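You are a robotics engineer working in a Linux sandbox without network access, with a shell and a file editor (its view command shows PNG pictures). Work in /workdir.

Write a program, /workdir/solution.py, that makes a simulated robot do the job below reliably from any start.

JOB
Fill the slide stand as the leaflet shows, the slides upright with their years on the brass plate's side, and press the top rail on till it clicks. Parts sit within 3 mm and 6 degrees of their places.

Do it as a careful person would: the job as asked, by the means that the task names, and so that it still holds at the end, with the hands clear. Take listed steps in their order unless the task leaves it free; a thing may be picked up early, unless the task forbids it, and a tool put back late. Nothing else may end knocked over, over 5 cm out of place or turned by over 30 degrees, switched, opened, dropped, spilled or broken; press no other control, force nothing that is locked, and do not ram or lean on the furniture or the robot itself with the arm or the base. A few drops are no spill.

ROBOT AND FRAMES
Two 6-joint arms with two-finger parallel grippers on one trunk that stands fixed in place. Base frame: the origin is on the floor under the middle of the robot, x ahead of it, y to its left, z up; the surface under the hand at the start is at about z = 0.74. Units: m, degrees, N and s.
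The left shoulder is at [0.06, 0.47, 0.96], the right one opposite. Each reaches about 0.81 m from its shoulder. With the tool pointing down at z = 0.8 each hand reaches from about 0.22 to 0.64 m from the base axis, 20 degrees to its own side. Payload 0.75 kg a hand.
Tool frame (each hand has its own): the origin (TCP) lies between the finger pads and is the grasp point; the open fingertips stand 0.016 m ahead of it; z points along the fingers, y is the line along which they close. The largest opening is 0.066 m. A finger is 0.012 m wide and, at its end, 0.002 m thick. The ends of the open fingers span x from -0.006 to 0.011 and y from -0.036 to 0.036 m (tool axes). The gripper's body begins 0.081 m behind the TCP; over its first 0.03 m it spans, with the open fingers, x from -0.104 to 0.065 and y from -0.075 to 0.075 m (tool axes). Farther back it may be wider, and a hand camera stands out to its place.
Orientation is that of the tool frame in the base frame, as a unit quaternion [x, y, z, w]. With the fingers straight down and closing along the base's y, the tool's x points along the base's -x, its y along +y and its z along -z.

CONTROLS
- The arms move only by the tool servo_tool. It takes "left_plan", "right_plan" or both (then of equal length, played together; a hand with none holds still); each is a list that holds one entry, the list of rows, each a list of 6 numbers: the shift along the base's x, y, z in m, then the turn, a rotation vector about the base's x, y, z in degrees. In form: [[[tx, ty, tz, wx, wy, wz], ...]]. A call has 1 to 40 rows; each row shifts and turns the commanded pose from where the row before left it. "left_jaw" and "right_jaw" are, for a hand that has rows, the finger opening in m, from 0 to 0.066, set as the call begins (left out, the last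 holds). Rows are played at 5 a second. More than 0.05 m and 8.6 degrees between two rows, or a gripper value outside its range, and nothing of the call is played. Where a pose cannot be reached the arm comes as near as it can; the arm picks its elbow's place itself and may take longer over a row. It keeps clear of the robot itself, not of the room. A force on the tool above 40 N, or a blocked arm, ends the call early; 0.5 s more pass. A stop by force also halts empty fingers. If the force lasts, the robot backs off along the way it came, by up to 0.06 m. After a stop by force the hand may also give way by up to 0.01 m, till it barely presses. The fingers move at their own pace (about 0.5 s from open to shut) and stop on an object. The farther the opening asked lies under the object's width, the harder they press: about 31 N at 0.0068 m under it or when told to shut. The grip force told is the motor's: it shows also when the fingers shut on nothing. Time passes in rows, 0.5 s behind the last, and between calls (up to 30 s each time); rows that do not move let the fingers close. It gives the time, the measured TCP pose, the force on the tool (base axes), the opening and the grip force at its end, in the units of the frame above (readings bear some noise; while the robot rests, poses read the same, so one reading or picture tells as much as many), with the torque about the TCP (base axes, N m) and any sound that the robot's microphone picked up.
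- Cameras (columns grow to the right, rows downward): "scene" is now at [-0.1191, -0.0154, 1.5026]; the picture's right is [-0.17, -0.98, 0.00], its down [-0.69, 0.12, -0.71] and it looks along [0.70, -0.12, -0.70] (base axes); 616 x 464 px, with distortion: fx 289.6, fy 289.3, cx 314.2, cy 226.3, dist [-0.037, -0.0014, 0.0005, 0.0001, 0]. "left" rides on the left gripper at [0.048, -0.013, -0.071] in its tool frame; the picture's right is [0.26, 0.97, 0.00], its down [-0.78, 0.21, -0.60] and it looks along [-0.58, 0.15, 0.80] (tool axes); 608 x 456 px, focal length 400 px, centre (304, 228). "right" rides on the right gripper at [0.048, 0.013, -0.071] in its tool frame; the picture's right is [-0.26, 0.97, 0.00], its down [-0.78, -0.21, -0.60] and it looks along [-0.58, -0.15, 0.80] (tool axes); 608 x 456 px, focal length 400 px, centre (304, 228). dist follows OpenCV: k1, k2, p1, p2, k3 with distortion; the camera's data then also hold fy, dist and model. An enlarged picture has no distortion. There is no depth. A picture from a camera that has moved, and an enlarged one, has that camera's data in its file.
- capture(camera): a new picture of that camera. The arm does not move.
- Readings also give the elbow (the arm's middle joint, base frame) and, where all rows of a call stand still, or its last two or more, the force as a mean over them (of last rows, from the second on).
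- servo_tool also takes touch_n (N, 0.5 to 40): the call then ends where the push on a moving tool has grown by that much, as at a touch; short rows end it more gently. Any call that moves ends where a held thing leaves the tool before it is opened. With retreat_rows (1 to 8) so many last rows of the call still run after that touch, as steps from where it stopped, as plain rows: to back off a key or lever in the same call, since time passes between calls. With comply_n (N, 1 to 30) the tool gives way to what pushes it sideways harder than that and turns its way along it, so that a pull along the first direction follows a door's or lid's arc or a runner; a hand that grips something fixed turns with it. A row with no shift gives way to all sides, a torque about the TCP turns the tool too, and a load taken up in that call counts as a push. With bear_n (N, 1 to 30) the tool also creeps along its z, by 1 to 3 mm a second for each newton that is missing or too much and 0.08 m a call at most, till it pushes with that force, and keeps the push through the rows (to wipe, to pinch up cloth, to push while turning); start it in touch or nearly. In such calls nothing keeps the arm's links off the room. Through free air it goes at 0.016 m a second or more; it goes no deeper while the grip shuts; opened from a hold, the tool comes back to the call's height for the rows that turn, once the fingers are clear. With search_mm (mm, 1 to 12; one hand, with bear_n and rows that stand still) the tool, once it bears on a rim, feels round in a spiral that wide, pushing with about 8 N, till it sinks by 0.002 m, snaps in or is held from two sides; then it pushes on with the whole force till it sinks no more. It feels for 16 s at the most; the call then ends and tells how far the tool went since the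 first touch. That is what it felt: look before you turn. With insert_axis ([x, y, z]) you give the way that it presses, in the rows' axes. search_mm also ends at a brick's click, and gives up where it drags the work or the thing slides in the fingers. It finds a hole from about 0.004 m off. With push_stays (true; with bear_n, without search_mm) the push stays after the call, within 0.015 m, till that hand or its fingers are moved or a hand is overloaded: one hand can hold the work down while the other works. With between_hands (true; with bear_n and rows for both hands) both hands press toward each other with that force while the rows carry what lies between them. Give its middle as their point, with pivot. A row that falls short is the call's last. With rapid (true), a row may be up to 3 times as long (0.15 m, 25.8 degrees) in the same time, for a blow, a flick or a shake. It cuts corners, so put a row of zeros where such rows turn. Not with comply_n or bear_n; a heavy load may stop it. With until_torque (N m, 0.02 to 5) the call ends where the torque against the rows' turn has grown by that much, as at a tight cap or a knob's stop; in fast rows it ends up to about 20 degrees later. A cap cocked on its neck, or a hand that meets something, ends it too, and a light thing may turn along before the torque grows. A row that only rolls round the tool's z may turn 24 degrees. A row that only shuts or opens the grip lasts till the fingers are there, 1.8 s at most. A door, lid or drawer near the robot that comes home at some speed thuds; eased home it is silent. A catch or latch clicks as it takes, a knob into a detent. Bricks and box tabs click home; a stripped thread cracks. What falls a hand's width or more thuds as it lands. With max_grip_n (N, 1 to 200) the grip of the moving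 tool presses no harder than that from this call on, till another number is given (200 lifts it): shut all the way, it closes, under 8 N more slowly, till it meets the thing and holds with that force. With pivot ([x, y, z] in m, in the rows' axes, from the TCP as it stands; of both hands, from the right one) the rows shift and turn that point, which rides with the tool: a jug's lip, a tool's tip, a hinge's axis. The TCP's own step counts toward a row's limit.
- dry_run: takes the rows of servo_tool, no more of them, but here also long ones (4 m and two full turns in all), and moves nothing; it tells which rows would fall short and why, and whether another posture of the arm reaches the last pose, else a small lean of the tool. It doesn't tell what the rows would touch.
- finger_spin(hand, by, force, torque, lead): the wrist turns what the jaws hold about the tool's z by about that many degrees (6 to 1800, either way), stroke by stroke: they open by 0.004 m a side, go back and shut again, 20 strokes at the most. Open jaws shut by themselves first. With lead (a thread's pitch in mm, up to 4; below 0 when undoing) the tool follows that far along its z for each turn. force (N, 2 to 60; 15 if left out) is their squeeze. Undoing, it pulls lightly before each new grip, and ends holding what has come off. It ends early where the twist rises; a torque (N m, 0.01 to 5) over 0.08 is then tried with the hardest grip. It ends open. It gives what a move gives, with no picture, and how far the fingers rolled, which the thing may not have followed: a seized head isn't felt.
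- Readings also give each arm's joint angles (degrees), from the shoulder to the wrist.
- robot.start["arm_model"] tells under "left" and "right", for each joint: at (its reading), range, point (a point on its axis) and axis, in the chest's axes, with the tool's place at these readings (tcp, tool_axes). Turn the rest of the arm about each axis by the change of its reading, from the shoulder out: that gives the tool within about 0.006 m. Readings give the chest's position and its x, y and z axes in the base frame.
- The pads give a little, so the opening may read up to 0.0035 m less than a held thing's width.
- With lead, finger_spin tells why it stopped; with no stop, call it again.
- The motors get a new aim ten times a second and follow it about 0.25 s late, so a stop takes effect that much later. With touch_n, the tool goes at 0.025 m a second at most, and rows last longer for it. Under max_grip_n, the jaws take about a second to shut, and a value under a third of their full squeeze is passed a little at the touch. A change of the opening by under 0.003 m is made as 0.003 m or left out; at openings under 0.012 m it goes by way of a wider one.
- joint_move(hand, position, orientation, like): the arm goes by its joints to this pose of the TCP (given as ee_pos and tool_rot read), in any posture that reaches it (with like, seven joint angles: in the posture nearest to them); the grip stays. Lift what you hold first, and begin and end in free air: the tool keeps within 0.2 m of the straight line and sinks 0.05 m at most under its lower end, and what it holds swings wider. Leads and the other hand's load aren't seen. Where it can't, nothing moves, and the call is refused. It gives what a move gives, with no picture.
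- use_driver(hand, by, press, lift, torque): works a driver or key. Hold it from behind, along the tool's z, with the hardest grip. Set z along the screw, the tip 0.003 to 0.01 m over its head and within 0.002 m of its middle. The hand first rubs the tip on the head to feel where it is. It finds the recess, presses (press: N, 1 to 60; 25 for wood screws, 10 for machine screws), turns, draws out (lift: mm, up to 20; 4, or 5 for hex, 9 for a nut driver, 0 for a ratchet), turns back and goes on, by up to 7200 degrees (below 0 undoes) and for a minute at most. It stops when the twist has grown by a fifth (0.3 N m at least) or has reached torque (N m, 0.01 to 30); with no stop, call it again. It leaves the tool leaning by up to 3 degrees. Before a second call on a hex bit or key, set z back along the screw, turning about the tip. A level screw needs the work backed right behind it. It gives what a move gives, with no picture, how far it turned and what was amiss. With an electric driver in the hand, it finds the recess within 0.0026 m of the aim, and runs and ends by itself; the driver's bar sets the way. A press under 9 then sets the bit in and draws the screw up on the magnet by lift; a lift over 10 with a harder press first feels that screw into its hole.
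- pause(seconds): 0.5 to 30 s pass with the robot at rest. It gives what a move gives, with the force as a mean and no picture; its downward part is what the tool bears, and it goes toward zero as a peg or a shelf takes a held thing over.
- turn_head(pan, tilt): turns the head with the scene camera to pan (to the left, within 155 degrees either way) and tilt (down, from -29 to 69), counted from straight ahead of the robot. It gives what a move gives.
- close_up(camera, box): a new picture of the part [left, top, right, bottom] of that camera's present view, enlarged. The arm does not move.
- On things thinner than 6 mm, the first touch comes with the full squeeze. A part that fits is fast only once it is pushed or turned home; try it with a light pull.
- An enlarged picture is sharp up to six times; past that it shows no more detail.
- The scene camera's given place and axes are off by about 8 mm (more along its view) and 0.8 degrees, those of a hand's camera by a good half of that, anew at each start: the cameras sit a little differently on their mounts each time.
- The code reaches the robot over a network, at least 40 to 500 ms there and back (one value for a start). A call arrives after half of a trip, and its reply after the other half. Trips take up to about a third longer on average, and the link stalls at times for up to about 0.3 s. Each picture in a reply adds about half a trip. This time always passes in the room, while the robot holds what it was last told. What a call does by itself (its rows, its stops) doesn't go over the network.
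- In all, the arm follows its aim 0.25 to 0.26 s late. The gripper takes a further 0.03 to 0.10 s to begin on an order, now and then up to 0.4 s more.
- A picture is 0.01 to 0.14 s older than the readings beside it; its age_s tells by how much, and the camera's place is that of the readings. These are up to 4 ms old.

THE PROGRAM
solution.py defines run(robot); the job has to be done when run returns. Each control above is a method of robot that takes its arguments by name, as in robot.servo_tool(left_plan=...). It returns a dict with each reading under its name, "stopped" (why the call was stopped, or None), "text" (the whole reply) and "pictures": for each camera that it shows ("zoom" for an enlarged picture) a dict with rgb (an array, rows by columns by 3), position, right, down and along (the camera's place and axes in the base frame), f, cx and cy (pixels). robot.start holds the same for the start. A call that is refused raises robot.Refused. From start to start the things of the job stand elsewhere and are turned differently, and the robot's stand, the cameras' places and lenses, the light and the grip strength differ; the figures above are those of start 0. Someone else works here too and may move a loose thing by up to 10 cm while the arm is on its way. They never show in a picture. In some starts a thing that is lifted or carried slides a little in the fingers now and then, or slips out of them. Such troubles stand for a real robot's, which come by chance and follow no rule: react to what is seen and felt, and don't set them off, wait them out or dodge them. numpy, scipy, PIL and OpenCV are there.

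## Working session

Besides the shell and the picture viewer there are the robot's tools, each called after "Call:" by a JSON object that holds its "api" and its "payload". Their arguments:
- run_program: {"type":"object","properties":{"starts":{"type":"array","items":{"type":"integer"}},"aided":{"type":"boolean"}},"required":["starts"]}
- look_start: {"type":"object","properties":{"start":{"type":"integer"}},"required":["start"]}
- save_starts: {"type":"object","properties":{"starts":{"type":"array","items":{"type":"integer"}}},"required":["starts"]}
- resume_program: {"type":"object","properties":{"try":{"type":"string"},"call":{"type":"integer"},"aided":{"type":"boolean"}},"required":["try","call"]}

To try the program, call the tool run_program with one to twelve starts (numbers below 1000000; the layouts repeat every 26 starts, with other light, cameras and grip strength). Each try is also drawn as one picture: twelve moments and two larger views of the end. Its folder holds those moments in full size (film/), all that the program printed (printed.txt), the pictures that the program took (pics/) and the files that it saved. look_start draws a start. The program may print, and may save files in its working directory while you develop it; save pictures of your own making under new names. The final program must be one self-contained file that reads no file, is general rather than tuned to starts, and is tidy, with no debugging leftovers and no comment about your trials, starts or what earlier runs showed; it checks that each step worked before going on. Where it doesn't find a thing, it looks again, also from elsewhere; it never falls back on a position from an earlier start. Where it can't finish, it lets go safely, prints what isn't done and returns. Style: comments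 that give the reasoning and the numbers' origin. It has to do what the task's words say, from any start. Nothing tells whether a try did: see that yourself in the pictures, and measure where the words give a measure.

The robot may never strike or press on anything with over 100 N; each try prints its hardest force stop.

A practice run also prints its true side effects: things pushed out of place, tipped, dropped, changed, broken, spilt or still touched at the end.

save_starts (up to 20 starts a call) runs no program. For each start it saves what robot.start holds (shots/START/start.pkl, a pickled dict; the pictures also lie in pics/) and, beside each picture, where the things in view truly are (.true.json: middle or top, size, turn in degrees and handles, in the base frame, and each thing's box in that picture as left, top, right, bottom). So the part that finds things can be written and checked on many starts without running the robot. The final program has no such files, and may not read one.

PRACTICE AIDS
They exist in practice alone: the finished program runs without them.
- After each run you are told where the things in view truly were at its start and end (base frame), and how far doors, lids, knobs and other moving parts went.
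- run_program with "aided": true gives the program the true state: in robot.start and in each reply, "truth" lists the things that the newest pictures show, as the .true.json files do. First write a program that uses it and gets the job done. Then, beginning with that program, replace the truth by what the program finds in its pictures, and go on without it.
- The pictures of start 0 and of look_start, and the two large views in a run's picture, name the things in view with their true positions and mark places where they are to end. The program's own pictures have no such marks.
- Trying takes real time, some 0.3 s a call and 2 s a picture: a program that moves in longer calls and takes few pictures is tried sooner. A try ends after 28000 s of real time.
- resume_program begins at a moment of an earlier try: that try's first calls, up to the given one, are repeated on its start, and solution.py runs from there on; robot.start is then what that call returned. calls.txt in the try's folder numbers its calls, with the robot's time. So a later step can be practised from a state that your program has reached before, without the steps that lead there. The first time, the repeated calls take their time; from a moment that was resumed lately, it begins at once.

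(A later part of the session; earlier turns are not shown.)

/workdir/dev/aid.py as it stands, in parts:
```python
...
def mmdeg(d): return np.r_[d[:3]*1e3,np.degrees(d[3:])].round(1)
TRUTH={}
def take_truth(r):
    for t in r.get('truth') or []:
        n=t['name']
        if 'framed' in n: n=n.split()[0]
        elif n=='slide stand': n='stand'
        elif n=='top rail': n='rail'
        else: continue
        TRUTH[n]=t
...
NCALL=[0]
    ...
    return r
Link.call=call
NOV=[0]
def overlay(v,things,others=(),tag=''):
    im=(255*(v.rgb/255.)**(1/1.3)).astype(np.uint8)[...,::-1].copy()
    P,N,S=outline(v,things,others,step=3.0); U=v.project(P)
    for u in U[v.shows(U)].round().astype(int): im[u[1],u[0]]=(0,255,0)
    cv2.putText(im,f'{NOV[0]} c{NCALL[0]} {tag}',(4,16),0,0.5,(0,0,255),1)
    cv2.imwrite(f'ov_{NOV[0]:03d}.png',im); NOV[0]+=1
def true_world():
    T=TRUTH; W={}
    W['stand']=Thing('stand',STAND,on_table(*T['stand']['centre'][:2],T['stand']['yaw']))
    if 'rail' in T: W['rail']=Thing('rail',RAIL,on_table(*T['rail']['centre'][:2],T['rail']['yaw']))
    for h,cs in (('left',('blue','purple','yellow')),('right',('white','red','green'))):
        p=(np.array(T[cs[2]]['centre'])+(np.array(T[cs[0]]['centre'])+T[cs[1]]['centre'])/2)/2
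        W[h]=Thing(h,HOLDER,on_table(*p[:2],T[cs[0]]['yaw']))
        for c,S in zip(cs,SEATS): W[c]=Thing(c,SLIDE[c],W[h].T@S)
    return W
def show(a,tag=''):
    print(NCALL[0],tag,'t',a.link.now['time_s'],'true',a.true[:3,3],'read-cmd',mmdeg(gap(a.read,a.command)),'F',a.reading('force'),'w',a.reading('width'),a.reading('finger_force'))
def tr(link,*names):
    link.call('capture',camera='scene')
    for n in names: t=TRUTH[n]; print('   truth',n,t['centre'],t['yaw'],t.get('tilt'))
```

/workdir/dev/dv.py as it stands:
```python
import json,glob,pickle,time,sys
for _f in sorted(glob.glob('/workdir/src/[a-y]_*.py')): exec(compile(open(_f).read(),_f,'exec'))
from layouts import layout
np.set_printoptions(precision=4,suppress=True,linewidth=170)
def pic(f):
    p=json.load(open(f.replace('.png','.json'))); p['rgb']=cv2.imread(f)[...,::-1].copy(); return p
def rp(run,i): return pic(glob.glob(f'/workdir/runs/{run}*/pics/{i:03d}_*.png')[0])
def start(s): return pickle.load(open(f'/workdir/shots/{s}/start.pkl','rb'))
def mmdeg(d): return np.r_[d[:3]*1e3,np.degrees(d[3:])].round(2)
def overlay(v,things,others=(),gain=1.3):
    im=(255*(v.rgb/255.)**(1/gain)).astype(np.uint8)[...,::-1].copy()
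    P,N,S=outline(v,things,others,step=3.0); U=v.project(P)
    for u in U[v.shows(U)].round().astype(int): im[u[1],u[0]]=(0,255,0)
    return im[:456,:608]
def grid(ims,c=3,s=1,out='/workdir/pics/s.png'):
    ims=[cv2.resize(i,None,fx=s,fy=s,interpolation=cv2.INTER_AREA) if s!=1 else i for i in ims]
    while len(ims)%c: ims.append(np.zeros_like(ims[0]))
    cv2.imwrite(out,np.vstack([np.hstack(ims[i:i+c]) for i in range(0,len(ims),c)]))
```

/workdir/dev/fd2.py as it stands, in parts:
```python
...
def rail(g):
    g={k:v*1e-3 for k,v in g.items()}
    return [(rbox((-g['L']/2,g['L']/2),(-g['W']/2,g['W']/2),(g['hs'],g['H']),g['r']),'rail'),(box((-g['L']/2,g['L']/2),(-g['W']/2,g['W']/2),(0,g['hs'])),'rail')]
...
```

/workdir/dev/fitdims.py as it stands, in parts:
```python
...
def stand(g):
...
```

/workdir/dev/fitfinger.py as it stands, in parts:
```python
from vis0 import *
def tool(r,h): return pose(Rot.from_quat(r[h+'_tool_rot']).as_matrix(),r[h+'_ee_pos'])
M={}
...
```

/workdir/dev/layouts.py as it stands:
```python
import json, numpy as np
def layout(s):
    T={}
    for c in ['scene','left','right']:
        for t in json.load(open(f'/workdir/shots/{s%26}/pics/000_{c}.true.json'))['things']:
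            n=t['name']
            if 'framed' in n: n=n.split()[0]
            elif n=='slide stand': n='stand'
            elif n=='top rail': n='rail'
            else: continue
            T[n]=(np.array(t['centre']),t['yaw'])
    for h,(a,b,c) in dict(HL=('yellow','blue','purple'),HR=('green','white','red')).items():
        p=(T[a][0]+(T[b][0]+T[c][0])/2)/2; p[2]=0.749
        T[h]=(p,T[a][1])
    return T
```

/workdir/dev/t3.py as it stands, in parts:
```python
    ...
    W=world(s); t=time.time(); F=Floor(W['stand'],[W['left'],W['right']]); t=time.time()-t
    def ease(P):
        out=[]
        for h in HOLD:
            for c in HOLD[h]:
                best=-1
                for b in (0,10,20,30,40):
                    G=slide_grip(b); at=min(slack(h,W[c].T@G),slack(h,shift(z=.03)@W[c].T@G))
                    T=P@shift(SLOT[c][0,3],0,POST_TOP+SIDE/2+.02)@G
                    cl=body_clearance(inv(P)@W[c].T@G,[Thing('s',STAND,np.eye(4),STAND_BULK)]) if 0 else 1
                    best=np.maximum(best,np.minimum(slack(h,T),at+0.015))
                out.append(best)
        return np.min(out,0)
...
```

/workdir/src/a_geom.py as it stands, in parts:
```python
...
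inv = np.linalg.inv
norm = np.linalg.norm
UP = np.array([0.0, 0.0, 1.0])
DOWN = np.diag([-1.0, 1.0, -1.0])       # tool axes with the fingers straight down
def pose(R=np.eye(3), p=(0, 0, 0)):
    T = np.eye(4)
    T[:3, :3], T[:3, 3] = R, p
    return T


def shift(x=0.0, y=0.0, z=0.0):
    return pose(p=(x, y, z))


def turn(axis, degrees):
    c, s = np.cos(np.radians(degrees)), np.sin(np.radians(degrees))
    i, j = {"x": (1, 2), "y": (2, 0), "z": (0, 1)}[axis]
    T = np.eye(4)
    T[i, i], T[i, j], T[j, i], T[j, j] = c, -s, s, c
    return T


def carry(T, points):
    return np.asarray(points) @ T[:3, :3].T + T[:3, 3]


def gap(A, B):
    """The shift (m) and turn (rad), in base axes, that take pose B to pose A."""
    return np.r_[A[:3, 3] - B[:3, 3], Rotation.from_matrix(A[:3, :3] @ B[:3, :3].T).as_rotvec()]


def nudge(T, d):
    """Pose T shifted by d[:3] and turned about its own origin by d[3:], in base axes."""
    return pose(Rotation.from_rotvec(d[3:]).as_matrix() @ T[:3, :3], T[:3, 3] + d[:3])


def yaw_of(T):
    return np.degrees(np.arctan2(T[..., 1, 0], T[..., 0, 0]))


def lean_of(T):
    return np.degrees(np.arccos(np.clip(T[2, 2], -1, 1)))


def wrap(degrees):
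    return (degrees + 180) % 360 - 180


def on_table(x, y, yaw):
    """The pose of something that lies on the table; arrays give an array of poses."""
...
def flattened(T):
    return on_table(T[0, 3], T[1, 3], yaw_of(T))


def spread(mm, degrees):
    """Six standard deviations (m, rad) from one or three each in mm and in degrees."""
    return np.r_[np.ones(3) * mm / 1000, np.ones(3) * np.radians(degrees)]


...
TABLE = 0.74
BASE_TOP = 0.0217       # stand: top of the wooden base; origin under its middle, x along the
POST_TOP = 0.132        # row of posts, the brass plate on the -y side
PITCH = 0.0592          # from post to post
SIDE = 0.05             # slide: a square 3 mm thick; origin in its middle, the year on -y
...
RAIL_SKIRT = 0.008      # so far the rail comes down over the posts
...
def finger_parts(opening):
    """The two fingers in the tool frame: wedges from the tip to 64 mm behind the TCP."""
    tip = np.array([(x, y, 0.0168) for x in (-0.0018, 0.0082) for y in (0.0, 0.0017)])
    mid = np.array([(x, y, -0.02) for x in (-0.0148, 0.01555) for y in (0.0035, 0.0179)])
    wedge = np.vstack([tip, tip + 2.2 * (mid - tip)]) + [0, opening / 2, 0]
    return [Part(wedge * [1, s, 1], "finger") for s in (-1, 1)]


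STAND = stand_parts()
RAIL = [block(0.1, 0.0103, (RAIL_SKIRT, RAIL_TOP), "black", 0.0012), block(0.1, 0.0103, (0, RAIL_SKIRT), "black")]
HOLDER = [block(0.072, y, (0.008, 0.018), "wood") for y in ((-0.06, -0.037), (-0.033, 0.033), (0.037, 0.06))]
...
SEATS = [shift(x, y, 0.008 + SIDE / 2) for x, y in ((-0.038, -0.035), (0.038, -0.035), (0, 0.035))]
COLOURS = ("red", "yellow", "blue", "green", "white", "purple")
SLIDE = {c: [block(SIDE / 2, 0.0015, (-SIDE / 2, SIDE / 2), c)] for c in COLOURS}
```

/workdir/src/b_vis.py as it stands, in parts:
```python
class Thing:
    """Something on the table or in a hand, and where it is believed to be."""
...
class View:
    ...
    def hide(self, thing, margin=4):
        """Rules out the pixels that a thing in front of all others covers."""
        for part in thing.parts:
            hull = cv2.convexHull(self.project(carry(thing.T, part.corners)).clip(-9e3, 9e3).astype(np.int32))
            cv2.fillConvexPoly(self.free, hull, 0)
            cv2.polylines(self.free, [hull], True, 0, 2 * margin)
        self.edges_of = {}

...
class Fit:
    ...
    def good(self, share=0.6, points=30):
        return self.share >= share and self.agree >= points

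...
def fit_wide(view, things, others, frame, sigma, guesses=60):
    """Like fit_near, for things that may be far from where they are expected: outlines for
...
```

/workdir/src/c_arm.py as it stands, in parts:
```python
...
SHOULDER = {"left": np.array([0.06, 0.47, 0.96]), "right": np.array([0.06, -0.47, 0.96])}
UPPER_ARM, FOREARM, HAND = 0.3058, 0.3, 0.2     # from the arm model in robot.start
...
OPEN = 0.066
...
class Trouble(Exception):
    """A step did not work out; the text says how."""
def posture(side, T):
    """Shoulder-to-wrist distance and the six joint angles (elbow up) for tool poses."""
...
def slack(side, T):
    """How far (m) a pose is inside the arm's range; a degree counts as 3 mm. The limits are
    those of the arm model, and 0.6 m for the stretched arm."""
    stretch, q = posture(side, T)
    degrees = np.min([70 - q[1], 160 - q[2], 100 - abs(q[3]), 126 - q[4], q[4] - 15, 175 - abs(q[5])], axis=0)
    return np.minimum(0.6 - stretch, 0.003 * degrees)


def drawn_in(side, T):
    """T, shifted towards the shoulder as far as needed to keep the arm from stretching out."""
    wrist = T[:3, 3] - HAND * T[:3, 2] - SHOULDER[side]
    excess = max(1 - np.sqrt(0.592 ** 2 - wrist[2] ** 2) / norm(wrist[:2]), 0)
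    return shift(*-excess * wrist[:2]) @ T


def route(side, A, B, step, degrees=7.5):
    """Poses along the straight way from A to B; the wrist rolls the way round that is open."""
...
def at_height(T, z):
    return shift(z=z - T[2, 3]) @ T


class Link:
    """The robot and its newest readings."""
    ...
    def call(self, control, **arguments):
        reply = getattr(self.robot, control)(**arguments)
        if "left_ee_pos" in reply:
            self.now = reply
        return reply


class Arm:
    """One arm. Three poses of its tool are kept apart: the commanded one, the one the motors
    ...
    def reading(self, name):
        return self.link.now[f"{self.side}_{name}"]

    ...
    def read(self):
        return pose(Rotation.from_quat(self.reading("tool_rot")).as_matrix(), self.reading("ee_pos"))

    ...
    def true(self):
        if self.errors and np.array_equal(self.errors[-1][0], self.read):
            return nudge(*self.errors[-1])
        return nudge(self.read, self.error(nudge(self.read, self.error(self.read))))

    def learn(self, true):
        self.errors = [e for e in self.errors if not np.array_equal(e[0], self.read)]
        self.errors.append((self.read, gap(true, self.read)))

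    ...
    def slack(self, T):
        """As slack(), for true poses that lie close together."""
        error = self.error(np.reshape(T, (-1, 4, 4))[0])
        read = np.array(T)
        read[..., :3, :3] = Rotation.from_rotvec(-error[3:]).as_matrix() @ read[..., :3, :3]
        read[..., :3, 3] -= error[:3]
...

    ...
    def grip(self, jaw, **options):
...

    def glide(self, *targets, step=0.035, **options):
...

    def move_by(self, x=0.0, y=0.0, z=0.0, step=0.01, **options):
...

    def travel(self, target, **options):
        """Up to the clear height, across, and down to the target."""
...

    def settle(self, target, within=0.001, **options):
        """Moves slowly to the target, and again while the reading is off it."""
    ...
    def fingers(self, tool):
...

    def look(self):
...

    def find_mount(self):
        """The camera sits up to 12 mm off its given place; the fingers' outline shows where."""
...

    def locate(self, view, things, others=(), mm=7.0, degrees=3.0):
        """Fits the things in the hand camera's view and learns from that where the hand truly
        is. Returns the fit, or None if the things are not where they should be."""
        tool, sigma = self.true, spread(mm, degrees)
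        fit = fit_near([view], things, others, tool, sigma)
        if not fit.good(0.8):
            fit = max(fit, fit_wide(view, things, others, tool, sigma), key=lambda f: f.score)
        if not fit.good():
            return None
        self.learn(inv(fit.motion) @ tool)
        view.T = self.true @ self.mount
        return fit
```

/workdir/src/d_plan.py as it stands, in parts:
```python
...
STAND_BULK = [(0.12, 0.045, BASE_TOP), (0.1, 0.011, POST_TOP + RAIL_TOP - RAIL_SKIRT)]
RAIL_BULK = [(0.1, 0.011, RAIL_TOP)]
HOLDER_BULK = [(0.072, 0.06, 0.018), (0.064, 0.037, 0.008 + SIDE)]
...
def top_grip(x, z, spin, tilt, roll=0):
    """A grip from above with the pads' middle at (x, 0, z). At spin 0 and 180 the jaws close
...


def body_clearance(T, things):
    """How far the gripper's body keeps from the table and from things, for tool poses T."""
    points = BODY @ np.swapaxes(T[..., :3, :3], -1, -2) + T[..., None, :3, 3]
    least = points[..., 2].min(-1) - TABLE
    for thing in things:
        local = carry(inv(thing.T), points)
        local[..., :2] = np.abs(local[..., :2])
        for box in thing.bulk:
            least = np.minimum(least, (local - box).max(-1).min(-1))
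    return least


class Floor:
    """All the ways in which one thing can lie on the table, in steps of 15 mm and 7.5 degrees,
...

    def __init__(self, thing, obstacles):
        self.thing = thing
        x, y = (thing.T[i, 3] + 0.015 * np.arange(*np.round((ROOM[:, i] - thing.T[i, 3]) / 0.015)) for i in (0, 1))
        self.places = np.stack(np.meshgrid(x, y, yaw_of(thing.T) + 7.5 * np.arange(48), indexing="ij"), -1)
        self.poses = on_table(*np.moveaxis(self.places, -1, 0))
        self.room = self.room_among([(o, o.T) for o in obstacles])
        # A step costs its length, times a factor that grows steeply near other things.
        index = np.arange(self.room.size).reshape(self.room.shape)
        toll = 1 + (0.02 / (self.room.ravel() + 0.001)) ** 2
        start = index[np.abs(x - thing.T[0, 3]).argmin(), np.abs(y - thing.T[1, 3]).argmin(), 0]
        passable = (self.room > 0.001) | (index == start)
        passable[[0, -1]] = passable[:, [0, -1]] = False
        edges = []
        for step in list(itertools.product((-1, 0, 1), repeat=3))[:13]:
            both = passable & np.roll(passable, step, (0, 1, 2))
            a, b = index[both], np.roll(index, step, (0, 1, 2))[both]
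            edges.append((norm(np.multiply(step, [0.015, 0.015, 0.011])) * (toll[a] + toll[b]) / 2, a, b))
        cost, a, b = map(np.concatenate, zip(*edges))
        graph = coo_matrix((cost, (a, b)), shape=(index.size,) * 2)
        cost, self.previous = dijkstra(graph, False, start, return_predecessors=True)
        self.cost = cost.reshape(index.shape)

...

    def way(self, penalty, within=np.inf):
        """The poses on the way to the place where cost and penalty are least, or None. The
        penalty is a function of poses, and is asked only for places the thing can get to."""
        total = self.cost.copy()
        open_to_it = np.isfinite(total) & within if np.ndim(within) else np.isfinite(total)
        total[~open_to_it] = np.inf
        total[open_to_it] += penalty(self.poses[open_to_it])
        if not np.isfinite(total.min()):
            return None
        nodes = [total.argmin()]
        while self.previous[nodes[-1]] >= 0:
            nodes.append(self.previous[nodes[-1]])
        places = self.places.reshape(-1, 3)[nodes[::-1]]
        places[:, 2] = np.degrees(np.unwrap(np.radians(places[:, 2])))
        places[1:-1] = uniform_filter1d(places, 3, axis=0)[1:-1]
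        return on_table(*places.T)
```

View /workdir/pics/s.png

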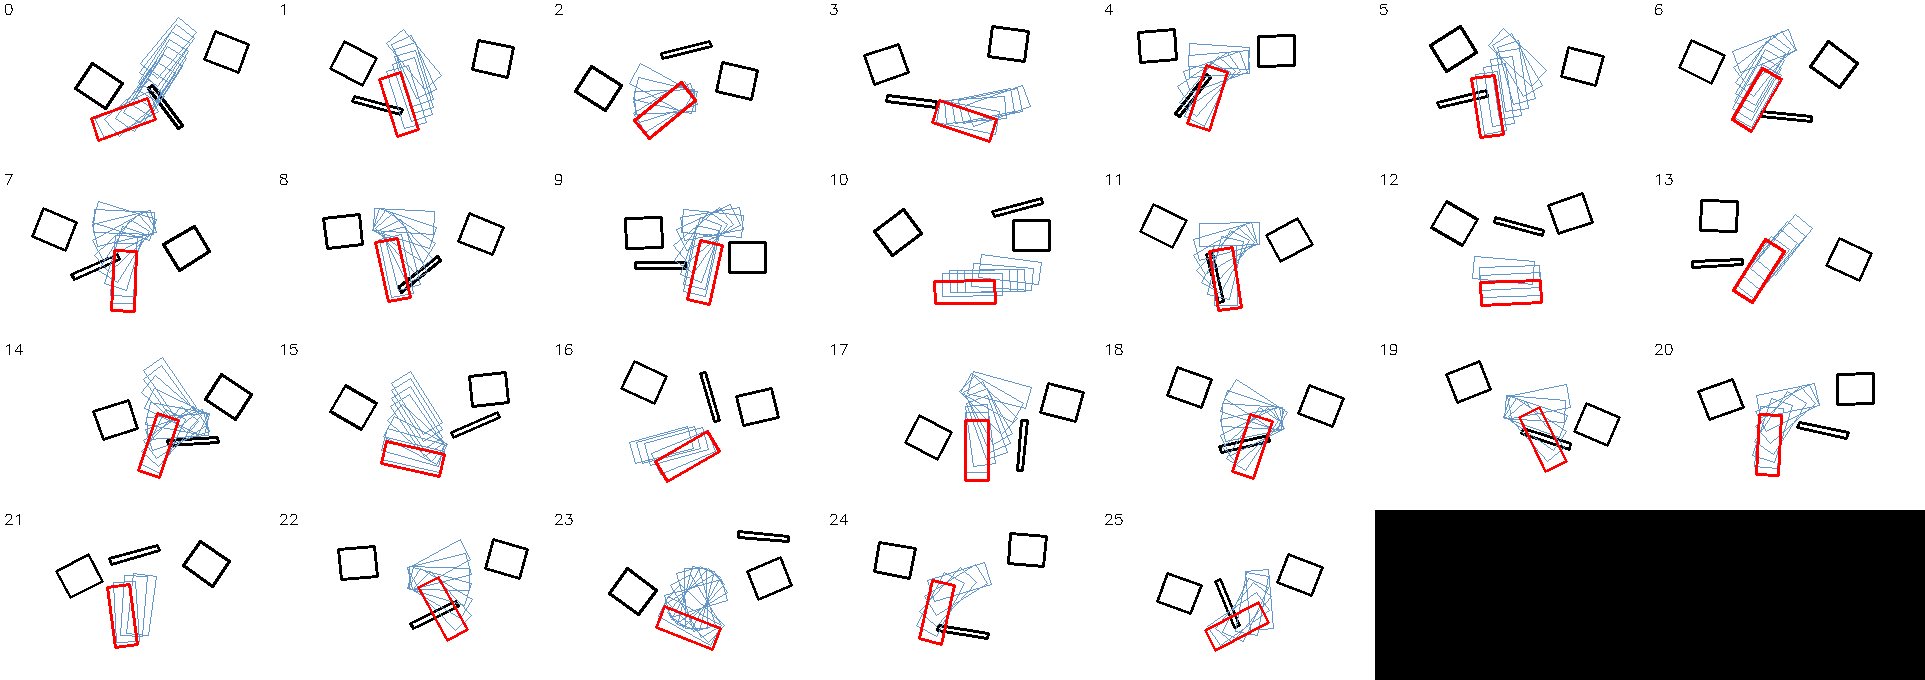

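```bash
cd /workdir; python3 - <<'E'
s=open('src/d_plan.py').read()
s=s.replace("def __init__(self, thing, obstacles):","def __init__(self, thing, obstacles, grips):")
s=s.replace('''        passable = (self.room > 0.001) | (index == start)
''','''        wrists = np.unique(np.round([carry(G, [0, 0, -HAND]) for G in grips], 2), axis=0)
        in_reach = np.any([norm(self.poses[..., :3, :] @ [*w, 1] - shoulder, axis=-1) < 0.585
                           for w in wrists for shoulder in SHOULDER.values()], axis=0)
        passable = (self.room > 0.001) & in_reach | (index == start)
''')
s=s.replace('''def body_clearance''','''def top_grips(xs, z, spins, tilts, rolls=(0,)):
    """Grips with their drawbacks: upright ones near the middle guide a thing best."""
    return [(top_grip(x, z + abs(roll) / 3000, spin, tilt, roll), abs(x) / 0.03 + abs(tilt) / 25 + abs(roll) / 4)
            for x, spin, tilt, roll in itertools.product(xs, spins, tilts, rolls)]


TILTS = (0, -15, 15, -30, 30, -45, 45)
POST_GRIPS = top_grips(PITCH * np.array([-1.5, -0.5, 0.5, 1.5]), POST_TOP - 0.022, (0, 90, 180, 270), TILTS)
RAIL_GRIPS = top_grips((0, -0.04, 0.04, -0.08, 0.08), 0.012, (0, 180), TILTS, (0, -16, 16))
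CAPPING_GRIPS = top_grips((0, -0.015, 0.015), 0.012, (0, 180), (0, -10, 10, -20, 20, -30, 30))
CAP = shift(z=POST_TOP - RAIL_SKIRT)    # the rail's place on the stand
CAPPED_GRIPS = [(CAP @ G, cost) for G, cost in top_grips((0, -0.04, 0.04, -0.085, 0.085), 0.009, (0, 180), TILTS)]


def body_clearance''')
s=s.replace("for G in grips], 2)","for G, _ in grips], 2)")
open('src/d_plan.py','w').write(s)
s=open('src/c_arm.py').read()
a=s.index('    def locate(')
s=s[:a]+'''    def locate(self, view, things, others=(), mm=7.0, degrees=3.0):
        """Fits the things in the hand camera's view and learns from that where the hand truly
        is. Returns the fit, or None if the things are not where they should be."""
        tool, sigma = self.true, spread(mm, degrees)
        fit = fit_near([view], things, others, tool, sigma)
        if not fit.good(0.75):
            fit = max(fit, fit_wide(view, things, others, tool, sigma), key=lambda f: f.score)
        trace("locate", view, fit)
        if not fit.good(0.55):
            return None
        self.learn(inv(fit.motion) @ tool)
        view.T = self.true @ self.mount
        return fit
'''
open('src/c_arm.py','w').write(s)
E
cat > src/f_job.py <<'E'


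# --------------------------------------------------------------------------------------
# The job
# --------------------------------------------------------------------------------------
# The leaflet, seen from the brass plate: 1972 (red), 1974 (yellow) and 1975 (blue) from left to
# right below, then 1979 (green), 1981 (white) and 1984 (purple) above them.
SLOT = {c: shift(PITCH * (i % 3 - 1), 0, BASE_TOP + SIDE * (i // 3 + 0.5)) for i, c in enumerate(COLOURS)}
MOUTH = {c: at_height(SLOT[c], POST_TOP + SIDE / 2) for c in COLOURS}     # about to enter its grooves
SLIDE_TILTS = (0, 10, 20, 30, 38)


def back_off(T, distance):
    """Tool pose T drawn back between straight up and along the fingers."""
    way = UP - T[:3, 2]
    return shift(*distance * way / norm(way)) @ T


class Job:
    def __init__(self, robot):
        self.link = Link(robot)
        self.arms = [Arm(self.link, side) for side in SHOULDER]
        self.stand = Thing("stand", STAND, None, STAND_BULK)
        self.rail = Thing("rail", RAIL, None, RAIL_BULK)
        self.holders = []
        self.slides = {c: Thing(c, SLIDE[c], None) for c in COLOURS}
        self.seat = {}          # colour: holder
        self.placed = []        # colours in the stand
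        self.capped = False

    # ---- what stands where -------------------------------------------------------------

    def group(self, thing):
        """A thing with all that sits in it."""
        if thing is self.stand:
            return [thing] + [self.slides[c] for c in self.placed] + [self.rail] * self.capped
        return [thing] + [self.slides[c] for c in self.seat if self.seat[c] is thing]

    def relocate(self, thing, T):
        motion = T @ inv(thing.T)
        for member in self.group(thing):
            member.T = motion @ member.T

    def obstacles(self, *but):
        return [t for t in [self.stand, *self.holders] + [self.rail] * (not self.capped) if t not in but]

    def around(self, *but):
        return [member for t in self.obstacles(*but) for member in self.group(t)]

    def other(self, arm):
        return self.arms[1 - self.arms.index(arm)]

    def park(self, *arms):
        for arm in arms:
            if norm(arm.read[:3, 3] - arm.home[:3, 3]) > 0.04:
                arm.travel(arm.home)

    def sight(self, arm, thing, mm=7.0, degrees=3.0):
        """One picture that tells the arm where it is relative to the thing."""
        view = arm.look()
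        if not arm.locate(view, self.group(thing), self.around(thing), mm, degrees):
            raise Trouble(f"the {thing.name} is not where it was")
        return view

    # ---- taking hold, and sliding things over the table --------------------------------

    def take(self, arm, thing, target, opening, squeeze, width):
        """Grips at target, after a look from afar and one from just above it."""
        self.park(self.other(arm))
        arm.travel(back_off(target, 0.075), jaw=OPEN)
        self.sight(arm, thing)
        arm.settle(back_off(target, 0.034), 0.003)
        self.sight(arm, thing, 3, 1.5)
        arm.settle(target, 0.002, jaw=opening)
        if abs(arm.grip(squeeze) - width) > 0.004:
            self.let_go(arm)
            raise Trouble(f"the grip on the {thing.name} failed")

    def let_go(self, arm, opening=0.045):
        arm.grip(max(opening, min(arm.reading("width") + 0.012, OPEN)))
        arm.glide(back_off(arm.true, 0.055), step=0.015)

    def shove(self, thing, grips, width, penalty, is_done):
        """Slides a thing over the table, with as many fresh grips as the arms' reach calls for,
        to where the penalty is least."""
        for _ in range(8):
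            if is_done(thing.T):
                return
            path = Floor(thing, self.obstacles(thing), grips).way(penalty)
            if path is None or len(path) < 2:
                break
            best = (0, None, None, 0)
            for arm, (G, drawback) in itertools.product(self.arms, grips):
                T = path @ G
                room = np.minimum(arm.slack(T) - 0.006, body_clearance(T, self.obstacles(thing)) - 0.015)
                steps = int(np.cumprod(room > 0).sum())
                if steps > 1 and arm.slack(back_off(T[0], 0.034)) > 0.006 and body_clearance(T[0], [thing]) > 0.015:
                    merit = (steps + 6 * (steps == len(path))) / (1 + 0.25 * drawback) + 100 * min(room[:steps].min(), 0.02)
                    best = max(best, (merit, arm, G, steps), key=lambda b: b[0])
            _, arm, G, steps = best
            if arm is None:
                break
            trace("shove", thing, arm, G, path, steps)
            self.take(arm, thing, path[0] @ G, 0.042, 0, width)
            self.drag(arm, thing, path[:steps], G)
        if not is_done(thing.T):
            raise Trouble(f"the {thing.name} cannot be slid to where it is needed")

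    def drag(self, arm, thing, path, G):
        # A few mm of lift take some of the weight off the table, but leave no height to fall.
        error = gap(arm.true, arm.read)
        tools = [nudge(shift(z=0.004) @ T @ G, -error) for T in path]
        poses = [arm.aim]
        for T in tools:
            poses += route(arm.side, poses[-1], T, 0.013, 4.5)
        arm.play(poses[1:] + [shift(z=-0.004) @ poses[-1]], touching=True)
        self.relocate(thing, flattened(nudge(arm.read, error) @ inv(G)))
        self.let_go(arm)
        # The thing may have twisted in the jaws. What the picture shows of shift and yaw is put
        # down to the thing, the rest to the arm.
        view, tool = arm.look(), arm.true
        fit = fit_wide(view, self.group(thing), self.around(thing), tool, spread(6, [2.5, 2.5, 7]))
        trace("after drag", view, fit)
        if not fit.good(0.55):
            raise Trouble(f"lost sight of the {thing.name}")
        seen = fit.motion @ thing.T
        self.relocate(thing, flattened(seen @ G @ pose(G[:3, :3].T)) @ shift(*-G[:2, 3], 0))
        arm.learn(thing.T @ inv(seen) @ tool)

    # ---- the work place ----------------------------------------------------------------

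    def slide_options(self, colour, stand):
        """(arm, grip, spare reach) for each way to bring a slide to the stand at poses `stand`."""
        options, slide = [], self.slides[colour]
        still = [Thing("stand", STAND, np.eye(4), STAND_BULK)]
        for arm, G in itertools.product(self.arms, map(slide_grip, SLIDE_TILTS)):
            taking = slide.T @ G
            spare = arm.slack(np.array([taking, shift(z=0.025) @ taking])).min() + 0.015
            if spare > 0.015:
                spare = np.minimum(spare, arm.slack(stand @ shift(z=0.02) @ MOUTH[colour] @ G))
                options.append((arm, G, np.minimum(spare, body_clearance(inv(stand) @ taking, still))))
        return options

    def ease(self, stand):
        """The spare reach for the most awkward of the slides that are still to go in."""
        return np.min([np.max([np.full(stand.shape[:-2], -1.0)] + [o[2] for o in self.slide_options(c, stand)], axis=0)
                       for c in self.seat], axis=0)

    def bring_stand(self):
        """The two shoulders are 0.94 m apart, so the stand has to be close before the robot for
        both hands to reach into it. It is slid there, and the rail out of its way first."""
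        def penalty(P):
            cost = np.full(len(P), np.inf)
            near = (P[:, 0, 3] < 0.46) & (np.abs(P[:, 1, 3]) < 0.2)
            cost[near] = 40 * np.maximum(0.035 - self.ease(P[near]), 0)
            return cost

        if self.ease(self.stand.T) > 0.02:
            return
        path = Floor(self.stand, self.holders, POST_GRIPS).way(penalty)
        if path is None:
            raise Trouble("there is no room to bring the stand within reach")
        self.ready_rail(path)
        self.shove(self.stand, POST_GRIPS, 0.0125, penalty, lambda T: self.ease(T) > 0.02)

    # ---- slides ------------------------------------------------------------------------

    def fetch_slide(self, colour):
        options = self.slide_options(colour, self.stand.T)
        if not options:
            raise Trouble(f"the {colour} slide is out of reach")
        # Of the ways with reach to spare, the one nearest to 20 degrees of tilt gives the best view.
        arm, G, spare = max(options, key=lambda o: min(o[2], 0.035) - abs(lean_of(o[1]) - 160) / 5000)
        trace("slide", colour, arm, G, spare)
        self.take(arm, self.seat[colour], self.slides[colour].T @ G, 0.064, 0.044, SIDE - 0.001)
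        held = inv(arm.true) @ self.slides[colour].T
        del self.seat[colour]
        arm.move_by(z=0.028, step=0.007)
        return arm, held

    def sight_slide(self, arm, slide, held, target):
        """One picture of the held slide and the stand. Returns the slide's pose in the hand, and
        in the frame of the target."""
        view = arm.look()
        slide.T = arm.true @ held
        pivot = shift(z=SIDE / 2 - 0.008)       # it turns in the jaws about the line of closing
        fit = fit_near([view], [slide], self.group(self.stand), slide.T @ pivot, spread(1.5, [3, 1.5, 1.5]))
        if not fit.good(0.8):
            fit = max(fit, fit_wide(view, [slide], self.group(self.stand), slide.T @ pivot, spread(3, [8, 4, 3])),
                      key=lambda f: f.score)
        trace("held", view, fit)
        if not fit.good(0.55):
            raise Trouble(f"the {slide.name} slide is not seen in the hand")
        slide.T = fit.motion @ slide.T
        held = inv(arm.true) @ slide.T
        view.hide(slide)
        if not arm.locate(view, self.group(self.stand), self.around(self.stand)):
            raise Trouble("the stand is not where it was")
        slide.T = arm.true @ held
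        return held, gap(inv(target) @ slide.T, np.eye(4))

    def feed(self, arm, slide, held, mouth):
        """Lowers the held slide into the grooves under mouth, which take it within 2.5 mm."""
        arm.travel(shift(z=0.03) @ mouth @ inv(held))
        held, off = self.sight_slide(arm, slide, held, mouth)
        for _ in range(6):
            arm.settle(shift(z=0.006) @ mouth @ inv(held))
            held, off = self.sight_slide(arm, slide, held, mouth)
            trace("over", off)
            if np.abs(off[:2]).max() > 0.0013 or norm(off[3:]) > np.radians(2):
                continue
            arm.glide(shift(z=-0.012) @ mouth @ inv(held), step=0.005)
            held, off = self.sight_slide(arm, slide, held, mouth)
            trace("in", off)
            if off[2] < -0.006 and np.abs(off[:2]).max() < 0.0025:
                # On till the fingertips are 3 mm above the posts.
                tips = min(carry(arm.true, p.corners)[:, 2].min() for p in finger_parts(SIDE))
                arm.move_by(z=TABLE + POST_TOP + 0.003 - tips, step=0.006)
                return
        raise Trouble(f"the {slide.name} slide does not go into its grooves")

    def vantage(self, arm, point, azimuths, distance, things):
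        """A tool pose that shows the point between the open fingers, from one of the azimuths."""
        poses = np.array([shift(*point) @ turn("z", azimuth + 90) @ turn("x", tilt) @ turn("z", 90) @ pose(DOWN)
                          @ shift(*-distance * arm.mount[:3, 2] - arm.mount[:3, 3])
                          for azimuth in azimuths for tilt in (0, 12, 24)])
        room = np.minimum(arm.slack(poses), body_clearance(poses, things) - 0.02)
        roll = np.abs(posture(arm.side, poses)[1][5] - posture(arm.side, arm.read)[1][5])
        return poses[np.argmax(np.minimum(room, 0.02) - roll / 20000)]

    def fill(self, colour):
        slide = self.slides[colour]
        arm, held = self.fetch_slide(colour)
        self.feed(arm, slide, held, self.stand.T @ MOUTH[colour])
        arm.grip(0.06)
        arm.move_by(z=0.025, jaw=OPEN)
        slide.T = self.stand.T @ SLOT[colour]
        self.placed.append(colour)
        faces = yaw_of(self.stand.T) + np.array([-90, 90])
        arm.glide(self.vantage(arm, slide.T[:3, 3], faces, 0.27, self.obstacles()))
        view = self.sight(arm, self.stand)
        fit = fit_near([view], [slide], [t for t in self.group(self.stand) if t is not slide], slide.T, spread(1, 1))
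        trace("seated", view, fit)

    # ---- the rail ----------------------------------------------------------------------

    def capping_options(self, rail, stand):
        """(arm, grip, place on the stand, merit) for each way to bring the rail at poses `rail`."""
        options, things = [], [*self.holders, Thing("stand", STAND, stand, STAND_BULK)]
        for arm, (G, drawback), spin in itertools.product(self.arms, CAPPING_GRIPS, (0, 180)):
            cap = stand @ CAP @ turn("z", spin)
            spare = arm.slack(shift(z=0.035) @ cap @ G)
            if spare > 0.012:
                spare = np.minimum(min(spare, 0.03), arm.slack(rail @ G))
                options.append((arm, G, cap, spare - drawback / 200, things))
        return options

    def capping_ease(self, rail, stand):
        return np.max([np.minimum(o[3], body_clearance(rail @ o[1], o[4]) - 0.005)
                       for o in self.capping_options(rail, stand)], axis=0)

    def ready_rail(self, path):
        """Slides the rail off the stand's path, to where a hand can take it near its middle."""
        def gap_to_path(P):
            points = P[..., None, :3, 3] + np.linspace(-0.1, 0.1, 9)[:, None] * P[..., None, :3, 0]
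            return np.min([(np.abs(carry(inv(T), points)[..., :2]) - STAND_BULK[0][:2]).max(-1).min(-1)
                           for T in path], axis=0) - RAIL_BULK[0][1]

        def penalty(P):
            cost = np.where((gap_to_path(P) > 0.03) & (P[:, 0, 3] < 0.55), 0, np.inf)
            cost[cost == 0] = 40 * np.maximum(0.022 - self.capping_ease(P[cost == 0], path[-1]), 0)
            return cost

        def is_done(T):
            if len(path) > 1:
                return gap_to_path(T) > 0.018
            return self.capping_ease(T, path[-1]) > 0.008

        self.shove(self.rail, RAIL_GRIPS, 0.02, penalty, is_done)

    def cap(self):
        self.ready_rail([self.stand.T])
        arm, G, cap, *_ = max(self.capping_options(self.rail.T, self.stand.T),
                              key=lambda o: min(o[3], body_clearance(self.rail.T @ o[1], o[4]) - 0.005))
        trace("cap", arm, G)
        self.take(arm, self.rail, self.rail.T @ G, 0.042, 0, 0.02)
        held = inv(G)
        arm.move_by(z=0.02)
        arm.travel(shift(z=0.035) @ cap @ G)
        watcher = self.other(arm)
        sides = yaw_of(self.stand.T) + np.array([-130, -110, -90, -70, -50, 50, 70, 90, 110, 130])
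        towards = np.degrees(np.arctan2(*(SHOULDER[watcher.side] - cap[:3, 3])[1::-1]))
        sides = [a for a in sides if abs(wrap(a - towards)) < 45]
        watcher.travel(self.vantage(watcher, cap[:3, 3], sides, 0.29, self.obstacles(self.rail)), jaw=OPEN)
        return arm, held, cap
E
python3 - <<'E'
s=open('/workdir/dev/aid.py').read()
a=s.index('def true_world'); b=s.index('def show(')
s=s[:a]+'''def true_survey(job):
    job.link.call('capture',camera='scene'); T=TRUTH
    job.stand.T=on_table(*T['stand']['centre'][:2],T['stand']['yaw'])
    job.rail.T=on_table(*T['rail']['centre'][:2],T['rail']['yaw'])
    job.holders=[]; job.seat={}
    for h,cs in (('left',('blue','purple','yellow')),('right',('white','red','green'))):
        p=(np.array(T[cs[2]]['centre'])+(np.array(T[cs[0]]['centre'])+T[cs[1]]['centre'])/2)/2
        H=Thing('holder',HOLDER,on_table(*p[:2],T[cs[0]]['yaw']),HOLDER_BULK); job.holders.append(H)
        for c,S in zip(cs,SEATS): job.slides[c].T=H.T@S; job.seat[c]=H
def trace(tag,*a):
    if isinstance(a[0],View):
        v,f=a[:2]; moved=[Thing(t.name,t.parts,f.motion@t.T) for t in f.things]
        print(f'{NCALL[0]:3d} ov{NOV[0]} {tag} {f.things[0].name} {f.share:.2f}/{f.points}',mmdeg(f.d)); overlay(v,moved,f.others,tag)
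    elif tag=='shove':
        th,arm,G,path,steps=a; print(f'{NCALL[0]:3d} shove',th.name,arm.side,'x',G[0,3].round(3),'z-axis',G[:3,2].round(2),'y-axis',G[:3,1].round(2),f'{steps}/{len(path)}',path[0][:2,3],round(yaw_of(path[0])),'->',path[steps-1][:2,3],round(yaw_of(path[steps-1])))
    else:
        print(f'{NCALL[0]:3d}',tag,*[x.side if isinstance(x,Arm) else mmdeg(x) if np.shape(x)==(6,) else (x[:3,3].round(3),x[:3,2].round(2)) if np.shape(x)==(4,4) else np.round(x,3) if isinstance(x,float) else x for x in a])
'''+s[b:]
open('/workdir/dev/aid.py','w').write(s)
E
cat > dev/e6.py <<'E'
def run(robot):
    job=Job(robot); take_truth(robot.start)
    job.park(*job.arms)
    print('mount',[a.find_mount() for a in job.arms])
    true_survey(job)
    try:
        job.bring_stand(); tr(job.link,'stand','rail'); print('believed',job.stand.T[:2,3],yaw_of(job.stand.T),job.rail.T[:2,3],yaw_of(job.rail.T))
        for c in COLOURS: job.fill(c)
        arm,held,cap=job.cap()
        pickle.dump(dict(stand=job.stand.T,cap=cap,held=held,side=arm.side,arms=[{k:v for k,v in a.__dict__.items() if k!='link'} for a in job.arms]),open('state.pkl','wb'))
        print('calls',NCALL[0])
        job.rail.T=arm.true@held
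        for a in job.arms:
            v=a.look(); overlay(v,job.group(job.stand)+[job.rail])
    except Trouble as e: print('TROUBLE',e)
E
cat > dev/sim.py <<'E'
"""Kinematic stand-in: checks the planning of all layouts without the simulator."""
from dv import *
import sys
exec(open('aid.py').read().replace("Link.call=call",""))
VERB='-v' in sys.argv
class R:
    def __init__(s,n): s.start=start(n); s.n=n
def fake(job):
    L=job.link; L.now=dict(L.now)
    def setp(a,T): L.now[a.side+'_ee_pos']=T[:3,3]; L.now[a.side+'_tool_rot']=Rotation.from_matrix(T[:3,:3]).as_quat()
    def play(a,readings,jaw=None,touching=False,**o):
        NCALL[0]+=1
        for T in readings:
            T=drawn_in(a.side,T); sl=slack(a.side,T); job.worst=min(job.worst,sl)
            if sl<0: print('   slack',a.side,round(sl,3),T[:3,3],posture(a.side,T)[1].round(0))
        if readings:
            d=norm(T[:3,3]-readings[-1][:3,3])
            if d>0.002 and VERB: print('   drawn in',round(d,3))
            setp(a,T); a.aim=a.read
        if jaw is not None: L.now[a.side+'_width']=jaw
    Arm.play=play
    Arm.look=lambda a:None
    Job.sight=lambda *a,**k:None
    def take(s,arm,thing,target,o,q,w):
        s.park(s.other(arm)); arm.travel(back_off(target,.075)); arm.glide(back_off(target,.034),target)
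    Job.take=take
    def drag(s,arm,thing,path,G):
        job.legs.append(thing.name[0]+str(len(path))); arm.play(list(path@G)); s.relocate(thing,path[-1]); s.let_go(arm)
    Job.drag=drag
    Job.sight_slide=lambda s,arm,slide,held,target:(held,gap(inv(target)@arm.true@held,np.eye(4)))
if not VERB: trace=lambda *a:None
fit_near=lambda *a:None
_tr=trace
trace=lambda t,*a: None if a[0] is None else _tr(t,*a)
for n in [int(a) for a in sys.argv[1:] if a.isdigit()] or range(26):
    t0=time.time(); job=Job(R(n)); job.worst=1; job.legs=[]; fake(job); job.park(*job.arms)
    for k,(c,y) in layout(n).items(): TRUTH[k]=dict(centre=c,yaw=y)
    job.link.call=lambda *a,**k:None
    true_survey(job); home=job.stand.T
    try:
        job.bring_stand(); w=job.stand.T
        for c in COLOURS: job.fill(c)
        arm,held,cap=job.cap()
        if hasattr(job,'put_back'):
            job.rail.T=cap; job.capped=True; job.origin=home; job.put_back(); job.legs.append(f'off {norm(job.stand.T[:2,3]-home[:2,3]):.3f} {wrap(yaw_of(job.stand.T)-yaw_of(home)):.0f}')
        print(n,'ok',job.legs,w[:2,3],round(yaw_of(w)),'worst',round(job.worst,3),round(time.time()-t0),'s')
    except Trouble as e: print(n,'TROUBLE',e,job.legs)
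E
cd dev; time python3 sim.py 0 2 10
```

```text
Traceback (most recent call last):
  File "/workdir/dev/sim.py", line 41, in <module>
    job.bring_stand(); w=job.stand.T
    ~~~~~~~~~~~~~~~^^
  File "/workdir/src/f_job.py", line 163, in bring_stand
    self.ready_rail(path)
    ~~~~~~~~~~~~~~~^^^^^^
  File "/workdir/src/f_job.py", line 279, in ready_rail
    self.shove(self.rail, RAIL_GRIPS, 0.02, penalty, is_done)
    ~~~~~~~~~~^^^^^^^^^^^^^^^^^^^^^^^^^^^^^^^^^^^^^^^^^^^^^^^
  File "/workdir/src/f_job.py", line 103, in shove
    trace("shove", thing, arm, G, path, steps)
    ^^^^^
NameError: name 'trace' is not defined. Did you forget to import 'trace'?

real	1m2.186s
user	0m58.961s
sys	0m3.156s
```

```bash
cd /workdir; python3 - <<'E'
s=open('src/d_plan.py').read()
a=s.index('    def way(')
b=s.index('        while self.previous')
s=s[:a]+'''    def way(self, penalty):
        """The poses on the way to the place where cost and penalty are least, or None. The
        penalty is a function of poses; the cheapest places are asked first."""
        cost, poses = self.cost.ravel(), self.poses.reshape(-1, 4, 4)
        order = np.argsort(cost)[:np.isfinite(cost).sum()]
        least, nodes = np.inf, None
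        for first in range(0, len(order), 1500):
            batch = order[first:first + 1500]
            if cost[batch[0]] < least:
                total = cost[batch] + penalty(poses[batch])
                if total.min() < least:
                    least, nodes = total.min(), [batch[total.argmin()]]
        if nodes is None:
            return None
'''+s[b:]
open('src/d_plan.py','w').write(s)
s=open('src/f_job.py').read()
a=s.index('    def capping_options'); b=s.index('    def ready_rail')
s=s[:a]+'''    def capping_options(self, stand):
        """(arm, grip, place on the stand, merit) for each grip with which the rail can be put on."""
        options = []
        for arm, (G, drawback) in itertools.product(self.arms, CAPPING_GRIPS):
            caps = np.array([stand @ CAP @ turn("z", spin) for spin in (0, 180)])
            spare = arm.slack(shift(z=0.035) @ caps @ G)
            if spare.max() > 0.012:
                options.append((arm, G, caps[spare.argmax()], min(spare.max(), 0.03) - drawback / 200))
        return options

    def capping_merits(self, options, rail, stand):
        """Per option and rail pose, the least of its merit and the room there is for taking the rail."""
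        things = [*self.holders, Thing("stand", STAND, stand, STAND_BULK)]
        merits = np.array([np.minimum(merit, arm.slack(rail @ G)) for arm, G, _, merit in options])
        for merit, (_, G, _, _) in zip(merits, options):
            worth = (merit > 0) & (merit > merits.max(0) - 0.008)
            merit[worth] = np.minimum(merit[worth], body_clearance(rail[worth] @ G, things) - 0.005)
            merit[~worth] = np.minimum(merit[~worth], 0)
        return merits

'''+s[b:]
s=s.replace('''        def penalty(P):
            cost = np.where((gap_to_path(P) > 0.03) & (P[:, 0, 3] < 0.55), 0, np.inf)
            cost[cost == 0] = 40 * np.maximum(0.022 - self.capping_ease(P[cost == 0], path[-1]), 0)
            return cost
''','''        def ease(P):
            return self.capping_merits(options, P, path[-1]).max(0)

        def penalty(P):
            cost = np.where(gap_to_path(P) > 0.03, 0, np.inf)
            if np.any(cost == 0):
                cost[cost == 0] = 40 * np.maximum(0.02 - ease(P[cost == 0]), 0)
            return cost
''').replace("return self.capping_ease(T, path[-1]) > 0.008\n\n","return ease(T[None]) > 0.008\n\n        options = self.capping_options(path[-1])\n")
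s=s.replace('''        arm, G, cap, *_ = max(self.capping_options(self.rail.T, self.stand.T),
                              key=lambda o: min(o[3], body_clearance(self.rail.T @ o[1], o[4]) - 0.005))
''','''        options = self.capping_options(self.stand.T)
        arm, G, cap, _ = options[self.capping_merits(options, self.rail.T[None], self.stand.T).argmax()]
''')
s=s.replace("            cost[near] = 40 * np.maximum(0.035 - self.ease(P[near]), 0)\n","            if near.any():\n                cost[near] = 40 * np.maximum(0.035 - self.ease(P[near]), 0)\n")
s+='''
    def put_back(self):
        """Slides the finished stand, by its rail, to where it stood."""
        def misses(P):
            return (norm(P[..., :2, 3] - self.origin[:2, 3], axis=-1) / 0.05,
                    np.abs(wrap(yaw_of(P) - yaw_of(self.origin))) / 30)

        # The task allows 5 cm and 30 degrees; 3 cm and 18 degrees leave room for what is mis-seen.
        self.shove(self.stand, CAPPED_GRIPS, 0.02, lambda P: 5 * np.hypot(*misses(P)), lambda T: max(misses(T)) < 0.6)
'''
open('src/f_job.py','w').write(s)
s=open('dev/sim.py').read()
s=s.replace('''exec(open('aid.py').read().replace("Link.call=call",""))''','''import dv
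exec(open('aid.py').read().replace("Link.call=call",""))''').replace("class R:","class R:").replace("for n in [int(a)","dv.trace=trace; dv.fit_near=fit_near\nfor n in [int(a)")
open('dev/sim.py','w').write(s)
E
cd dev; time python3 sim.py
```

```text
0 TROUBLE the stand cannot be slid to where it is needed ['r7', 's10']
1 TROUBLE the stand cannot be slid to where it is needed ['s7']
2 TROUBLE the stand cannot be slid to where it is needed ['r4']
3 TROUBLE the stand cannot be slid to where it is needed []
4 TROUBLE the stand cannot be slid to where it is needed ['r6', 's8']
5 TROUBLE the stand cannot be slid to where it is needed ['s7']
6 TROUBLE the stand cannot be slid to where it is needed ['s9']
7 TROUBLE the stand cannot be slid to where it is needed ['r4', 's9']
8 TROUBLE the stand cannot be slid to where it is needed ['r4', 's9']
9 TROUBLE the stand cannot be slid to where it is needed ['r4', 's11', 's2']
10 TROUBLE the stand cannot be slid to where it is needed ['r3']
11 TROUBLE the stand cannot be slid to where it is needed ['r7', 's6']
12 TROUBLE the stand cannot be slid to where it is needed []
13 TROUBLE the stand cannot be slid to where it is needed ['s3']
14 TROUBLE the stand cannot be slid to where it is needed ['r5', 's10']
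15 TROUBLE the stand cannot be slid to where it is needed ['s6']
16 TROUBLE the stand cannot be slid to where it is needed []
17 TROUBLE the stand cannot be slid to where it is needed ['r3', 's9']
18 TROUBLE the stand cannot be slid to where it is needed ['r4', 's5']
19 TROUBLE the stand cannot be slid to where it is needed ['r4', 's6']
20 TROUBLE the stand cannot be slid to where it is needed ['r4', 's7']
21 TROUBLE the rail cannot be slid to where it is needed []
22 TROUBLE the stand cannot be slid to where it is needed ['r3', 's8']
23 TROUBLE the stand cannot be slid to where it is needed ['r3']
24 TROUBLE the stand cannot be slid to where it is needed ['s4']
25 TROUBLE the stand cannot be slid to where it is needed []
real	6m52.598s
user	6m48.346s
sys	0m4.003s
```

```bash
cd /workdir; python3 - <<'E'
s=open('src/f_job.py').read()
s=s.replace('''        still = [Thing("stand", STAND, np.eye(4), STAND_BULK)]
''','''        still = Thing("stand", STAND, on_table(0, 0, 0), STAND_BULK)
''').replace("body_clearance(inv(stand) @ taking, still))))","body_clearance(still.T @ inv(stand) @ taking, [still]))))")
open('src/f_job.py','w').write(s)
E
cd dev; time python3 -m cProfile -s cumtime sim.py 0 2 10 | head -45
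```

```text
0 ok ['r11', 's21', 's15', 's7', 'off 0.005 -0'] [ 0.333 -0.063] -175 worst 0.008 23 s
2 ok ['s10', 'r2', 's10', 'off 0.000 -0'] [0.338 0.089] -51 worst 0.008 17 s
10 ok ['s13', 'r3', 's13', 'off 0.000 -0'] [ 0.291 -0.01 ] 90 worst 0.008 13 s
         3338510 function calls (3322852 primitive calls) in 55.194 seconds

   Ordered by: cumulative time

   ncalls  tottime  percall  cumtime  percall filename:lineno(function)
    437/1    0.010    0.000   55.196   55.196 {built-in method builtins.exec}
        1    0.002    0.002   55.196   55.196 sim.py:1(<module>)
       13   25.039    1.926   42.486    3.268 d_plan.py:60(__init__)
       12    0.077    0.006   39.186    3.265 f_job.py:83(shove)
        3    0.005    0.002   32.220   10.740 f_job.py:149(bring_stand)
        6    0.000    0.000   16.501    2.750 f_job.py:268(ready_rail)
        3    0.001    0.000   10.693    3.564 f_job.py:292(cap)
        3    0.000    0.000   10.158    3.386 f_job.py:308(put_back)
    82005    9.786    0.000    9.786    0.000 {method 'reduce' of 'numpy.ufunc' objects}
    17943    2.244    0.000    8.449    0.000 _linalg.py:2623(norm)
       13    7.531    0.579    8.339    0.641 d_plan.py:85(room_among)
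       13    0.021    0.002    7.202    0.554 d_plan.py:103(way)
      240    0.234    0.001    7.078    0.029 f_job.py:132(slide_options)
       37    0.006    0.000    6.991    0.189 f_job.py:144(ease)
       29    0.005    0.000    6.655    0.229 f_job.py:152(penalty)
     4748    1.685    0.000    5.839    0.001 d_plan.py:42(body_clearance)
     7917    0.427    0.000    3.339    0.000 c_arm.py:127(slack)
    10002    0.179    0.000    3.280    0.000 c_arm.py:39(slack)
    10804    0.900    0.000    3.070    0.000 c_arm.py:17(posture)
    26180    0.029    0.000    3.013    0.000 {method 'max' of 'numpy.ndarray' objects}
    26241    0.016    0.000    2.985    0.000 _methods.py:41(_amax)
       64    0.007    0.000    2.753    0.043 __init__.py:1(<module>)
    541/1    0.007    0.000    1.087    1.087 <frozen importlib._bootstrap>:1349(_find_and_load)
    540/1    0.004    0.000    1.087    1.087 <frozen importlib._bootstrap>:1304(_find_and_load_unlocked)
    519/1    0.004    0.000    1.087    1.087 <frozen importlib._bootstrap>:911(_load_unlocked)
    417/1    0.003    0.000    1.087    1.087 <frozen importlib._bootstrap_external>:1017(exec_module)
   1287/3    0.004    0.000    1.086    0.362 <frozen importlib._bootstrap>:480(_call_with_frames_removed)
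        1    0.001    0.001    1.085    1.085 dv.py:1(<module>)
        1    0.000    0.000    1.012    1.012 a_geom.py:1(<module>)
       18    0.002    0.000    0.924    0.051 f_job.py:232(fill)
    11181    0.288    0.000    0.868    0.000 numeric.py:1556(cross)
      154    0.003    0.000    0.842    0.005 c_arm.py:182(glide)
    44934    0.234    0.000    0.821    0.000 numeric.py:1482(moveaxis)
  432/133    0.002    0.000    0.784    0.006 <frozen importlib._bootstrap>:1398(_handle_fromlist)
   486/54    0.001    0.000    0.767    0.014 {built-in method builtins.__import__}
    12206    0.491    0.000    0.693    0.000 _linalg.py:557(inv)
      267    0.010    0.000    0.658    0.002 sim.py:12(play)
real	0m55.547s
user	0m54.137s
sys	0m1.381s
```

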